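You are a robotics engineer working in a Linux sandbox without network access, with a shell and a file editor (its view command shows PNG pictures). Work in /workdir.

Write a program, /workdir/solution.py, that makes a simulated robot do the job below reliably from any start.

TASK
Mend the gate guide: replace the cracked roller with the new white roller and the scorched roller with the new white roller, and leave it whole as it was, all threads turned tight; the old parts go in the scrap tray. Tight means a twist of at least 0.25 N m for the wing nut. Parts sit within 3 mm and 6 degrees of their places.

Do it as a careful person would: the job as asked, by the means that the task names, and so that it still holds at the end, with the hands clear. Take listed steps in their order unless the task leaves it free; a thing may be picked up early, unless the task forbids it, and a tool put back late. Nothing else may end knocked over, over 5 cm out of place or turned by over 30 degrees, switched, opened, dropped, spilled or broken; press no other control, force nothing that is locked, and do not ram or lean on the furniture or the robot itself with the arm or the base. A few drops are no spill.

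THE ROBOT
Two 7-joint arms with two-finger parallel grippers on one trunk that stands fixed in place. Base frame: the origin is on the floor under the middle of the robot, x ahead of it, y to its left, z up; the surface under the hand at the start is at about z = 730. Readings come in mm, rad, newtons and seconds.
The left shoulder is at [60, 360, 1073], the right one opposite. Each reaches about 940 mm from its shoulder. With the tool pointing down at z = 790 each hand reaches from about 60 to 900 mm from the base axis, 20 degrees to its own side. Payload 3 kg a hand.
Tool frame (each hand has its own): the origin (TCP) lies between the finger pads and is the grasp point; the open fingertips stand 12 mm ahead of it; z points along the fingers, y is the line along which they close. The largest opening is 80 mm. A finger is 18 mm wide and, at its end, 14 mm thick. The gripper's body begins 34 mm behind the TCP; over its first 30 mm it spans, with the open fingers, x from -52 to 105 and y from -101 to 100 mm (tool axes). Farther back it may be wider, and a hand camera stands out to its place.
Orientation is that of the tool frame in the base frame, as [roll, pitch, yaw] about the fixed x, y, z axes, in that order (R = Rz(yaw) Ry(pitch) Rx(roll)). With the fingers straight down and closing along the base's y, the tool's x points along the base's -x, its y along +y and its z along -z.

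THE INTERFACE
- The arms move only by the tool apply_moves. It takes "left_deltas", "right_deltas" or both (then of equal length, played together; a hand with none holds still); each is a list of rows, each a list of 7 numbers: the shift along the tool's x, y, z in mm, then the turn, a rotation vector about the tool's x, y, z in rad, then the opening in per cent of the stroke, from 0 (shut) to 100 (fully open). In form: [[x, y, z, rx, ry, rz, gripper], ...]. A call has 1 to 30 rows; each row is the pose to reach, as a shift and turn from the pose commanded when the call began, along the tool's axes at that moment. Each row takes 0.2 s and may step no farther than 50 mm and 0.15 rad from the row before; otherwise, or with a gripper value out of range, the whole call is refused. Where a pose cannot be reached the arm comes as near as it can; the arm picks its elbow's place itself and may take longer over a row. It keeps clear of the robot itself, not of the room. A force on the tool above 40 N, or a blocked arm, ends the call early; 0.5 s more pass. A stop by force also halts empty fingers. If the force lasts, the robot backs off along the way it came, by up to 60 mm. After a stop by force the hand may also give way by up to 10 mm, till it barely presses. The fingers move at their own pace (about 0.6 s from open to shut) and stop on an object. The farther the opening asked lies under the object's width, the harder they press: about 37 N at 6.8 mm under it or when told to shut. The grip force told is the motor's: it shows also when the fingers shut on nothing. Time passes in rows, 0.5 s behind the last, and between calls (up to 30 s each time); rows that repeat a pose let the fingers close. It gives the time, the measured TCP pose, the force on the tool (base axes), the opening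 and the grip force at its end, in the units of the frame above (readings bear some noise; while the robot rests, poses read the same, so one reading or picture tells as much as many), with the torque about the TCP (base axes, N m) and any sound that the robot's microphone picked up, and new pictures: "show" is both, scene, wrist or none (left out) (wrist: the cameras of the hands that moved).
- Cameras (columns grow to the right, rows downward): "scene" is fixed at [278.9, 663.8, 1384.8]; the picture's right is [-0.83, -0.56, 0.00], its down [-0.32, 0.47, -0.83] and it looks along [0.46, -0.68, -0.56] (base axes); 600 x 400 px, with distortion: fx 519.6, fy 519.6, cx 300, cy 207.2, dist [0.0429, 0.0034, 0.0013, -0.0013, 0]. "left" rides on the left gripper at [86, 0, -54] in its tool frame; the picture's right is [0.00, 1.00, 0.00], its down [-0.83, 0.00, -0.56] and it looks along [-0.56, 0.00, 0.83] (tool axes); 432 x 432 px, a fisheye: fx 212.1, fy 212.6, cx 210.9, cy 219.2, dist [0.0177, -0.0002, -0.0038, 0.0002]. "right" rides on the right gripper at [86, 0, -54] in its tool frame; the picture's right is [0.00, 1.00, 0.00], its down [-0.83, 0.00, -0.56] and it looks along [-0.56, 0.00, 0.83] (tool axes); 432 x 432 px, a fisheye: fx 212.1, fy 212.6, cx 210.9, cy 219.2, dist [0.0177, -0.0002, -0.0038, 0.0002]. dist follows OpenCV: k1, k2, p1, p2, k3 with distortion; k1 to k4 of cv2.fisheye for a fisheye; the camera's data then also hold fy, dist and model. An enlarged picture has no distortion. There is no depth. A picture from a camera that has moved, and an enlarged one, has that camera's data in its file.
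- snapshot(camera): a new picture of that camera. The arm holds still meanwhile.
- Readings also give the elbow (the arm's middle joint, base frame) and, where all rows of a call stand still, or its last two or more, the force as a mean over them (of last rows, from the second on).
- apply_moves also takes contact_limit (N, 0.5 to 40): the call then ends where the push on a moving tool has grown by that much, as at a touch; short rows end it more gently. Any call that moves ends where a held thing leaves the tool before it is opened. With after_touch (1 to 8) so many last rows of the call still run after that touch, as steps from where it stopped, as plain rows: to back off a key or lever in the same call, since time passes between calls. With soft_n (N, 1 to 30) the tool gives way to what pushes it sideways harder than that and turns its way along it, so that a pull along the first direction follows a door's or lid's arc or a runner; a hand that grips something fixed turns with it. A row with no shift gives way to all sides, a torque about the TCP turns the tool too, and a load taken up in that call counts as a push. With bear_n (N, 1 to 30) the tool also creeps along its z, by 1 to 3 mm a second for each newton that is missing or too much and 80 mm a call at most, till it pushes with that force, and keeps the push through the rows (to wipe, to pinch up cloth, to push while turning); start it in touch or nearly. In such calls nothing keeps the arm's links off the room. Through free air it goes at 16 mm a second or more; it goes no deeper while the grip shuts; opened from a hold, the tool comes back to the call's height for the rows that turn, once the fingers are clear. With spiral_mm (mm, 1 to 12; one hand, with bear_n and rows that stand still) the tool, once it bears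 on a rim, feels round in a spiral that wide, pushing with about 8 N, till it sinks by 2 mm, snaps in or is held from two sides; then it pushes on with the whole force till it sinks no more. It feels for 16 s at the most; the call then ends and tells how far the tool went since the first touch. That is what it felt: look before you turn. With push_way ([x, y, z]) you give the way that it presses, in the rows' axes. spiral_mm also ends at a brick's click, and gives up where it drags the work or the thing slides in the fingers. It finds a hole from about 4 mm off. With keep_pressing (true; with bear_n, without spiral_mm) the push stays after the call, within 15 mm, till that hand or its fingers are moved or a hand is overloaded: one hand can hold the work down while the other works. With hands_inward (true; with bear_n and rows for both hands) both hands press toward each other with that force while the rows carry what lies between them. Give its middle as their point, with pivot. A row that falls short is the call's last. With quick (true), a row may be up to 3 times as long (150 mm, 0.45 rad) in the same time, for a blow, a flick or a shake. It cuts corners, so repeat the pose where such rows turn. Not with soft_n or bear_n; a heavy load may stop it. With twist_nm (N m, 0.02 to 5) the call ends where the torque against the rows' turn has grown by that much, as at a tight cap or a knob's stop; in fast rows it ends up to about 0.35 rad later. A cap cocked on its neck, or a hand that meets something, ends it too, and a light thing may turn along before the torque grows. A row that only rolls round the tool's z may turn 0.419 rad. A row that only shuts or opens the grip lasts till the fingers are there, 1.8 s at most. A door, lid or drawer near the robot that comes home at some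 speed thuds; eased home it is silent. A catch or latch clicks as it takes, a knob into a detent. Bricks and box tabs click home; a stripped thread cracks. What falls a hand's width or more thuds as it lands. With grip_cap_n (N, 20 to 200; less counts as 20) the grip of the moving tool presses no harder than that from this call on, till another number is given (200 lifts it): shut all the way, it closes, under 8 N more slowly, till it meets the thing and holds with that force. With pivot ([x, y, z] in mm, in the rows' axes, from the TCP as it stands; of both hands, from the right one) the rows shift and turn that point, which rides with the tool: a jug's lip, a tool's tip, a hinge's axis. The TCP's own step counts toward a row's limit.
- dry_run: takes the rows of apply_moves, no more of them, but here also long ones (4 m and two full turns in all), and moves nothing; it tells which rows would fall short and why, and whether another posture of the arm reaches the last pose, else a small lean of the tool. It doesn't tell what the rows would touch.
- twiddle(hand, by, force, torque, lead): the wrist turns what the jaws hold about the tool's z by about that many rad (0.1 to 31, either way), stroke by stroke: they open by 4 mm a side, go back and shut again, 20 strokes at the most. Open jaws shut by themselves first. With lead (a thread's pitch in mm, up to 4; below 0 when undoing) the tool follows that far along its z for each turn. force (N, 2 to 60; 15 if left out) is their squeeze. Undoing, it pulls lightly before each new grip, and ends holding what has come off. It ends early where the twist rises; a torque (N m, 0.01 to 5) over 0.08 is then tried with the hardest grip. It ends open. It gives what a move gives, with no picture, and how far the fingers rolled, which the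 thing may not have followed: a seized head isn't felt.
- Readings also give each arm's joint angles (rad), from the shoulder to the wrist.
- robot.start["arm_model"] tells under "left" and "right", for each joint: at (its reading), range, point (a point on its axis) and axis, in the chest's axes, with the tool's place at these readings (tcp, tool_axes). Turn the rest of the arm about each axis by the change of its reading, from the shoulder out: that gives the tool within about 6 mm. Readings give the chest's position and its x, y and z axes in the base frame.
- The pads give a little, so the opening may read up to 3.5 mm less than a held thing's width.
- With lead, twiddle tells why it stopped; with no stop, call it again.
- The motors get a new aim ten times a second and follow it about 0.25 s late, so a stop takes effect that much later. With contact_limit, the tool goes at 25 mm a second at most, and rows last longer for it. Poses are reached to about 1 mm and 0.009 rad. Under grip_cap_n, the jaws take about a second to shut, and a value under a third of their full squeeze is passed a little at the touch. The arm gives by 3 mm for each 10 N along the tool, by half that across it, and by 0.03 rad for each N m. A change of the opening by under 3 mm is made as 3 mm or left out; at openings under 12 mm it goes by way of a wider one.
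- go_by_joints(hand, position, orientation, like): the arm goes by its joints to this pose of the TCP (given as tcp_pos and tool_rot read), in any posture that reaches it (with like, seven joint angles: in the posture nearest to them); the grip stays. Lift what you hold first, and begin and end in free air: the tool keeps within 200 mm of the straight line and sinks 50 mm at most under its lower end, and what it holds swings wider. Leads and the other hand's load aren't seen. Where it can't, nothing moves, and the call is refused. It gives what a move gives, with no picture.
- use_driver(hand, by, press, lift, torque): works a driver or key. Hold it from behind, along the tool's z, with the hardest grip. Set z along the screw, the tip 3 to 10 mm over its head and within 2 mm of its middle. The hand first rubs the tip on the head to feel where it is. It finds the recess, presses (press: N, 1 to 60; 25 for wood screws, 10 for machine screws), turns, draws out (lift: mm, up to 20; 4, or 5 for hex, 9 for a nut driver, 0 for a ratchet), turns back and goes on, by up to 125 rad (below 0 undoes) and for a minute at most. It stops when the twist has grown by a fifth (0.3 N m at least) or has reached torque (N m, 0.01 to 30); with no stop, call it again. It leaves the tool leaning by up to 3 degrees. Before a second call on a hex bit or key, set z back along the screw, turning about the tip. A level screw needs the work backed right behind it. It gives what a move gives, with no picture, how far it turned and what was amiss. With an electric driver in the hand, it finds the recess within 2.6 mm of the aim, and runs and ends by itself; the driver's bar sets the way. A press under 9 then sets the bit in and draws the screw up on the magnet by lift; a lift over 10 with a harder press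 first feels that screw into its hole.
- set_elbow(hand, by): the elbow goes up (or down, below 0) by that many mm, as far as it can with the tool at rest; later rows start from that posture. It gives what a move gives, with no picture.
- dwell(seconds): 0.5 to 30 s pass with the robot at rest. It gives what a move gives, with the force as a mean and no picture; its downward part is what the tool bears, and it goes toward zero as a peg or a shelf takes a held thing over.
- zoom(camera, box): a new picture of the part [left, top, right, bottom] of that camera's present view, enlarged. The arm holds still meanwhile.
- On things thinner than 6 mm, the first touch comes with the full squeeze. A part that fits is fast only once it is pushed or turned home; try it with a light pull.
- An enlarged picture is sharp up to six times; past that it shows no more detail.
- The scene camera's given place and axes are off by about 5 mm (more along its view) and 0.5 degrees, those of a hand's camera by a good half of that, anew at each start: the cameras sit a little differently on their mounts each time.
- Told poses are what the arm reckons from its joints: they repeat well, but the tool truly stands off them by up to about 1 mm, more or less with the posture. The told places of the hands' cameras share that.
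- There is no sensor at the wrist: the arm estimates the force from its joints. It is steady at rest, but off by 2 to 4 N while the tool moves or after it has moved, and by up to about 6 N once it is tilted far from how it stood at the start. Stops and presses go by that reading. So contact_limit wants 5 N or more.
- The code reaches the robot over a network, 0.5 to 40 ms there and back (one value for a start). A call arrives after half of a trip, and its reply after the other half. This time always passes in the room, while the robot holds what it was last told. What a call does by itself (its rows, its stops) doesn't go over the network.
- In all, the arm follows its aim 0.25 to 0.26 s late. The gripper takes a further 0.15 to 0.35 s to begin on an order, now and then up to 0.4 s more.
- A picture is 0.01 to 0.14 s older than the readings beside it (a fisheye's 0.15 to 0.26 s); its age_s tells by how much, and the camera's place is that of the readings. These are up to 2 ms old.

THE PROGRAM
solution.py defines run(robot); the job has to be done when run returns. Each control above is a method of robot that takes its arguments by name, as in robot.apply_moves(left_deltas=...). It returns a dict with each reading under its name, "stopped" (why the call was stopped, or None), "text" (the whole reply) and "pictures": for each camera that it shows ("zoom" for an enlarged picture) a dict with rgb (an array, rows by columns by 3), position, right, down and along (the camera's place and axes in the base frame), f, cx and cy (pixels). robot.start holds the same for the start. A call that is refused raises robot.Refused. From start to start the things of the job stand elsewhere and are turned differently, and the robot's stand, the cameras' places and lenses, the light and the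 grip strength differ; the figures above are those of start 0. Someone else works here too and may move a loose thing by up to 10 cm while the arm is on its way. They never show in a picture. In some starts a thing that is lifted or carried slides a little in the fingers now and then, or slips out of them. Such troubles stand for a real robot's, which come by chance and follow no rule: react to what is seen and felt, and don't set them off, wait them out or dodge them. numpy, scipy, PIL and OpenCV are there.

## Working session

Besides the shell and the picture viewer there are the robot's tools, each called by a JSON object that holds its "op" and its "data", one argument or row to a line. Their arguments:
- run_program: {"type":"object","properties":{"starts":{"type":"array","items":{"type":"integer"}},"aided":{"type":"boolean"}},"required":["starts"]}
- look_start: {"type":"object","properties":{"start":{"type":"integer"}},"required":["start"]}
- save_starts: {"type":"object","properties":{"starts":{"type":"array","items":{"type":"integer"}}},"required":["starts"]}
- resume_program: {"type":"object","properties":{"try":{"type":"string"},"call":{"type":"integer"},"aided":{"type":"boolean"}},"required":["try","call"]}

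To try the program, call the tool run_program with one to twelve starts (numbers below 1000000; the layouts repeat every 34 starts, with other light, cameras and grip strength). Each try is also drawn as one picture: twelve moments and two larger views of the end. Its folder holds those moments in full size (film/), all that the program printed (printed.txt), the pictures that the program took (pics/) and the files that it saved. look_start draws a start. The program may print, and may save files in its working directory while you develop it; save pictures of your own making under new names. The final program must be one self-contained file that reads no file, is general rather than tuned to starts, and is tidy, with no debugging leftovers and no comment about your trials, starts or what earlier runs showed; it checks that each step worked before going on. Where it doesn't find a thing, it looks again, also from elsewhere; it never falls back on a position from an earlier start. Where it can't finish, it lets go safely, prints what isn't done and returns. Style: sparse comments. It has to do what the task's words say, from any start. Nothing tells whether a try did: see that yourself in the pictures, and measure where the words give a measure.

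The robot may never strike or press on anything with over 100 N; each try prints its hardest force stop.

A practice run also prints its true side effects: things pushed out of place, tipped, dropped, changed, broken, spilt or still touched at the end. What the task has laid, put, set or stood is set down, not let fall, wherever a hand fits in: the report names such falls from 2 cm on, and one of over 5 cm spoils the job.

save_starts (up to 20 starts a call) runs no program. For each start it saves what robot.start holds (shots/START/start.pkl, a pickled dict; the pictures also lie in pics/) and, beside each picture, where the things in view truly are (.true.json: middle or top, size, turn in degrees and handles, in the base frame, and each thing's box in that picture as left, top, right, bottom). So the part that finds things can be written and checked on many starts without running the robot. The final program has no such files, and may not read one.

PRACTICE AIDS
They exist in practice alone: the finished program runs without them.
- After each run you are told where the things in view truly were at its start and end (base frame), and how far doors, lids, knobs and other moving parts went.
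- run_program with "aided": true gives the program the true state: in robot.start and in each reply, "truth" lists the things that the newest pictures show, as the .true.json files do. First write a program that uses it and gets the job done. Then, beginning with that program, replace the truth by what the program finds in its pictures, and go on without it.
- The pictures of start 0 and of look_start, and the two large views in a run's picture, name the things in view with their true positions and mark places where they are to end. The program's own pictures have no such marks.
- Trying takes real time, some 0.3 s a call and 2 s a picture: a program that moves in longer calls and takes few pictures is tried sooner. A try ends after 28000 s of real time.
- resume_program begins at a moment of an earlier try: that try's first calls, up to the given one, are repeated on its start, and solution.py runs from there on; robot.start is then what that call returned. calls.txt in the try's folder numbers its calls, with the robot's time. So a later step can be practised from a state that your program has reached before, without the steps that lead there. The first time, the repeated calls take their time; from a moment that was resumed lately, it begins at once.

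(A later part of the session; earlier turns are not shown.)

View /workdir/view/end.png

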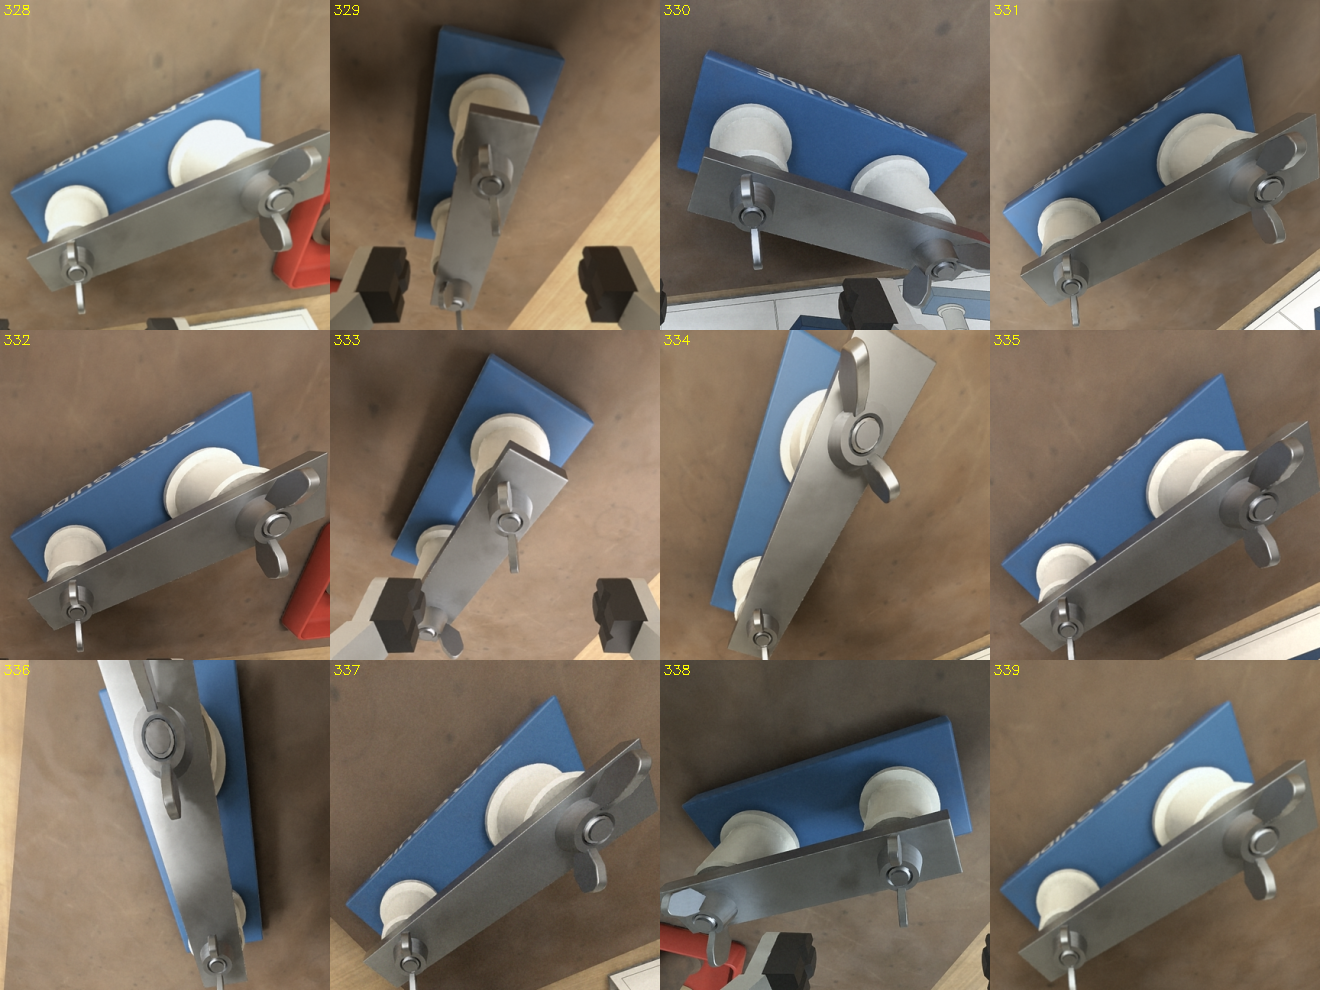

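View /workdir/view/all338.png

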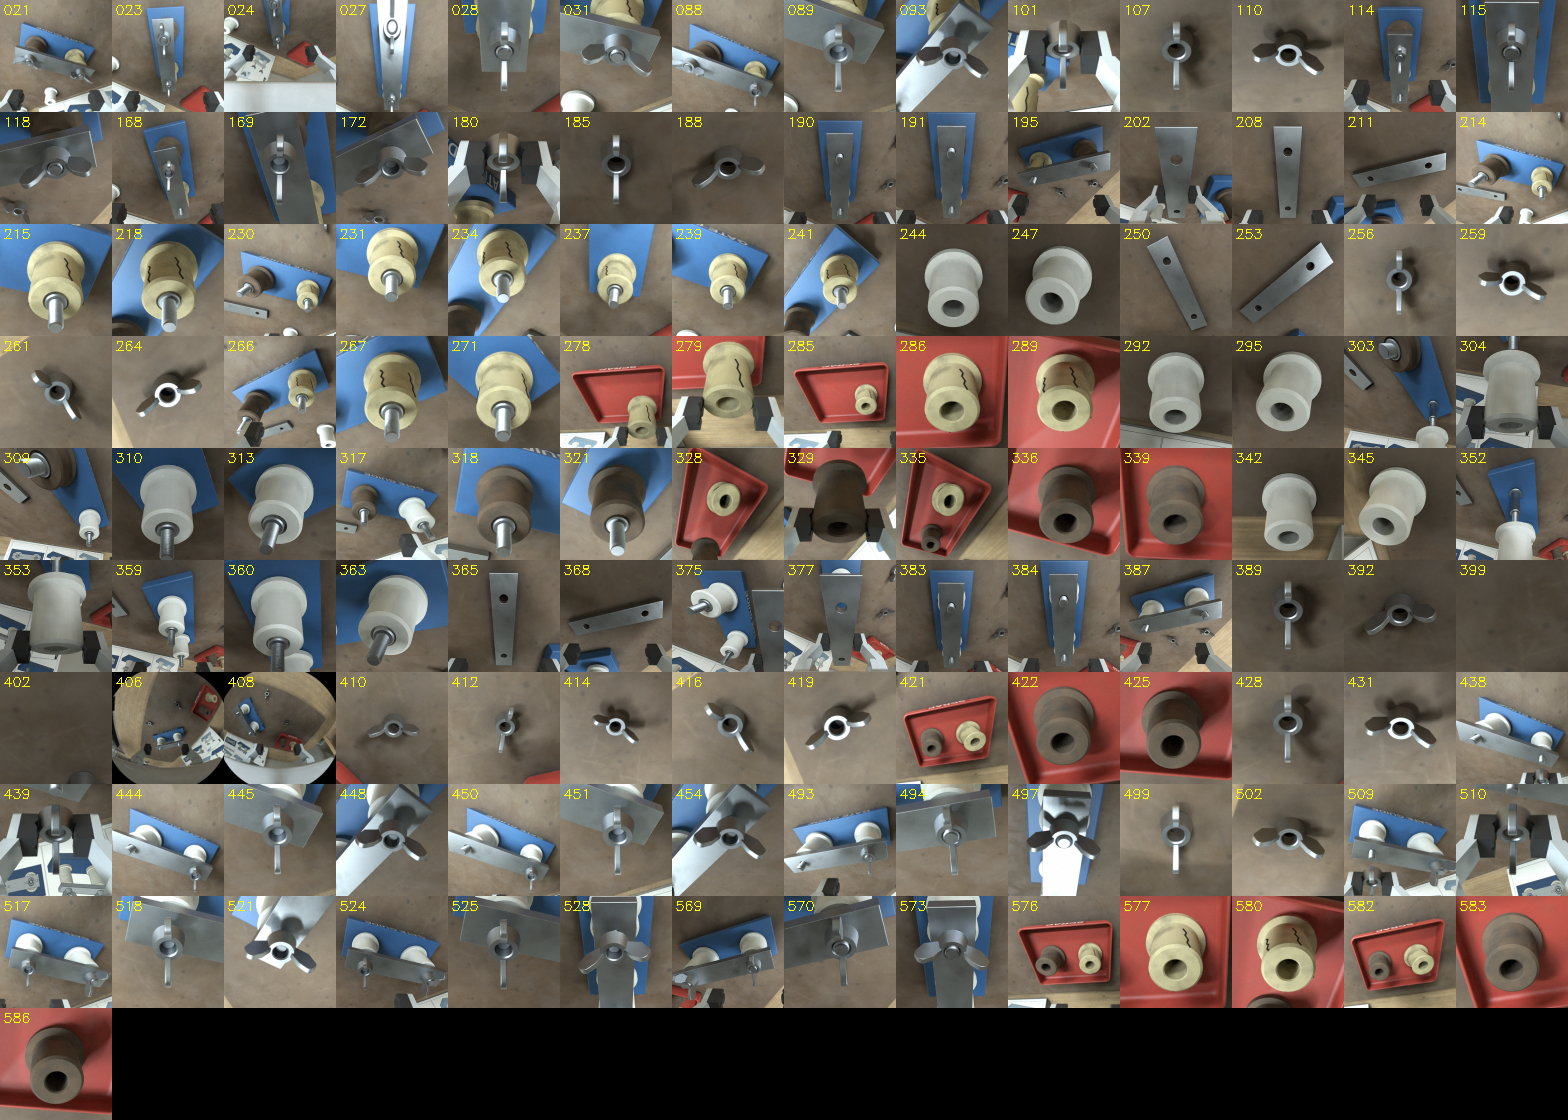

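View /workdir/view/all334.png

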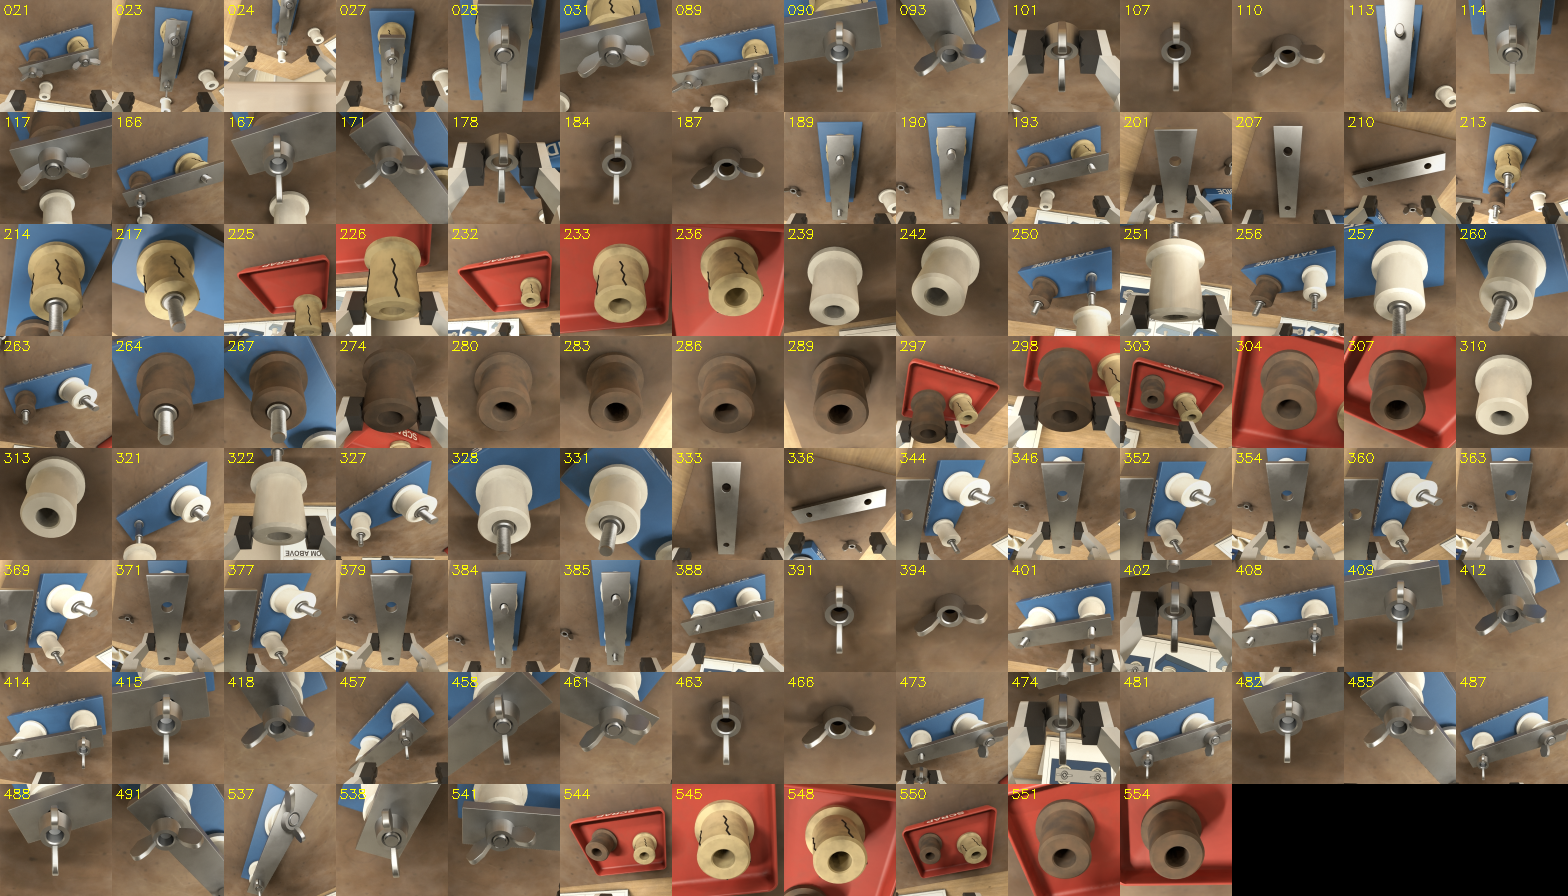

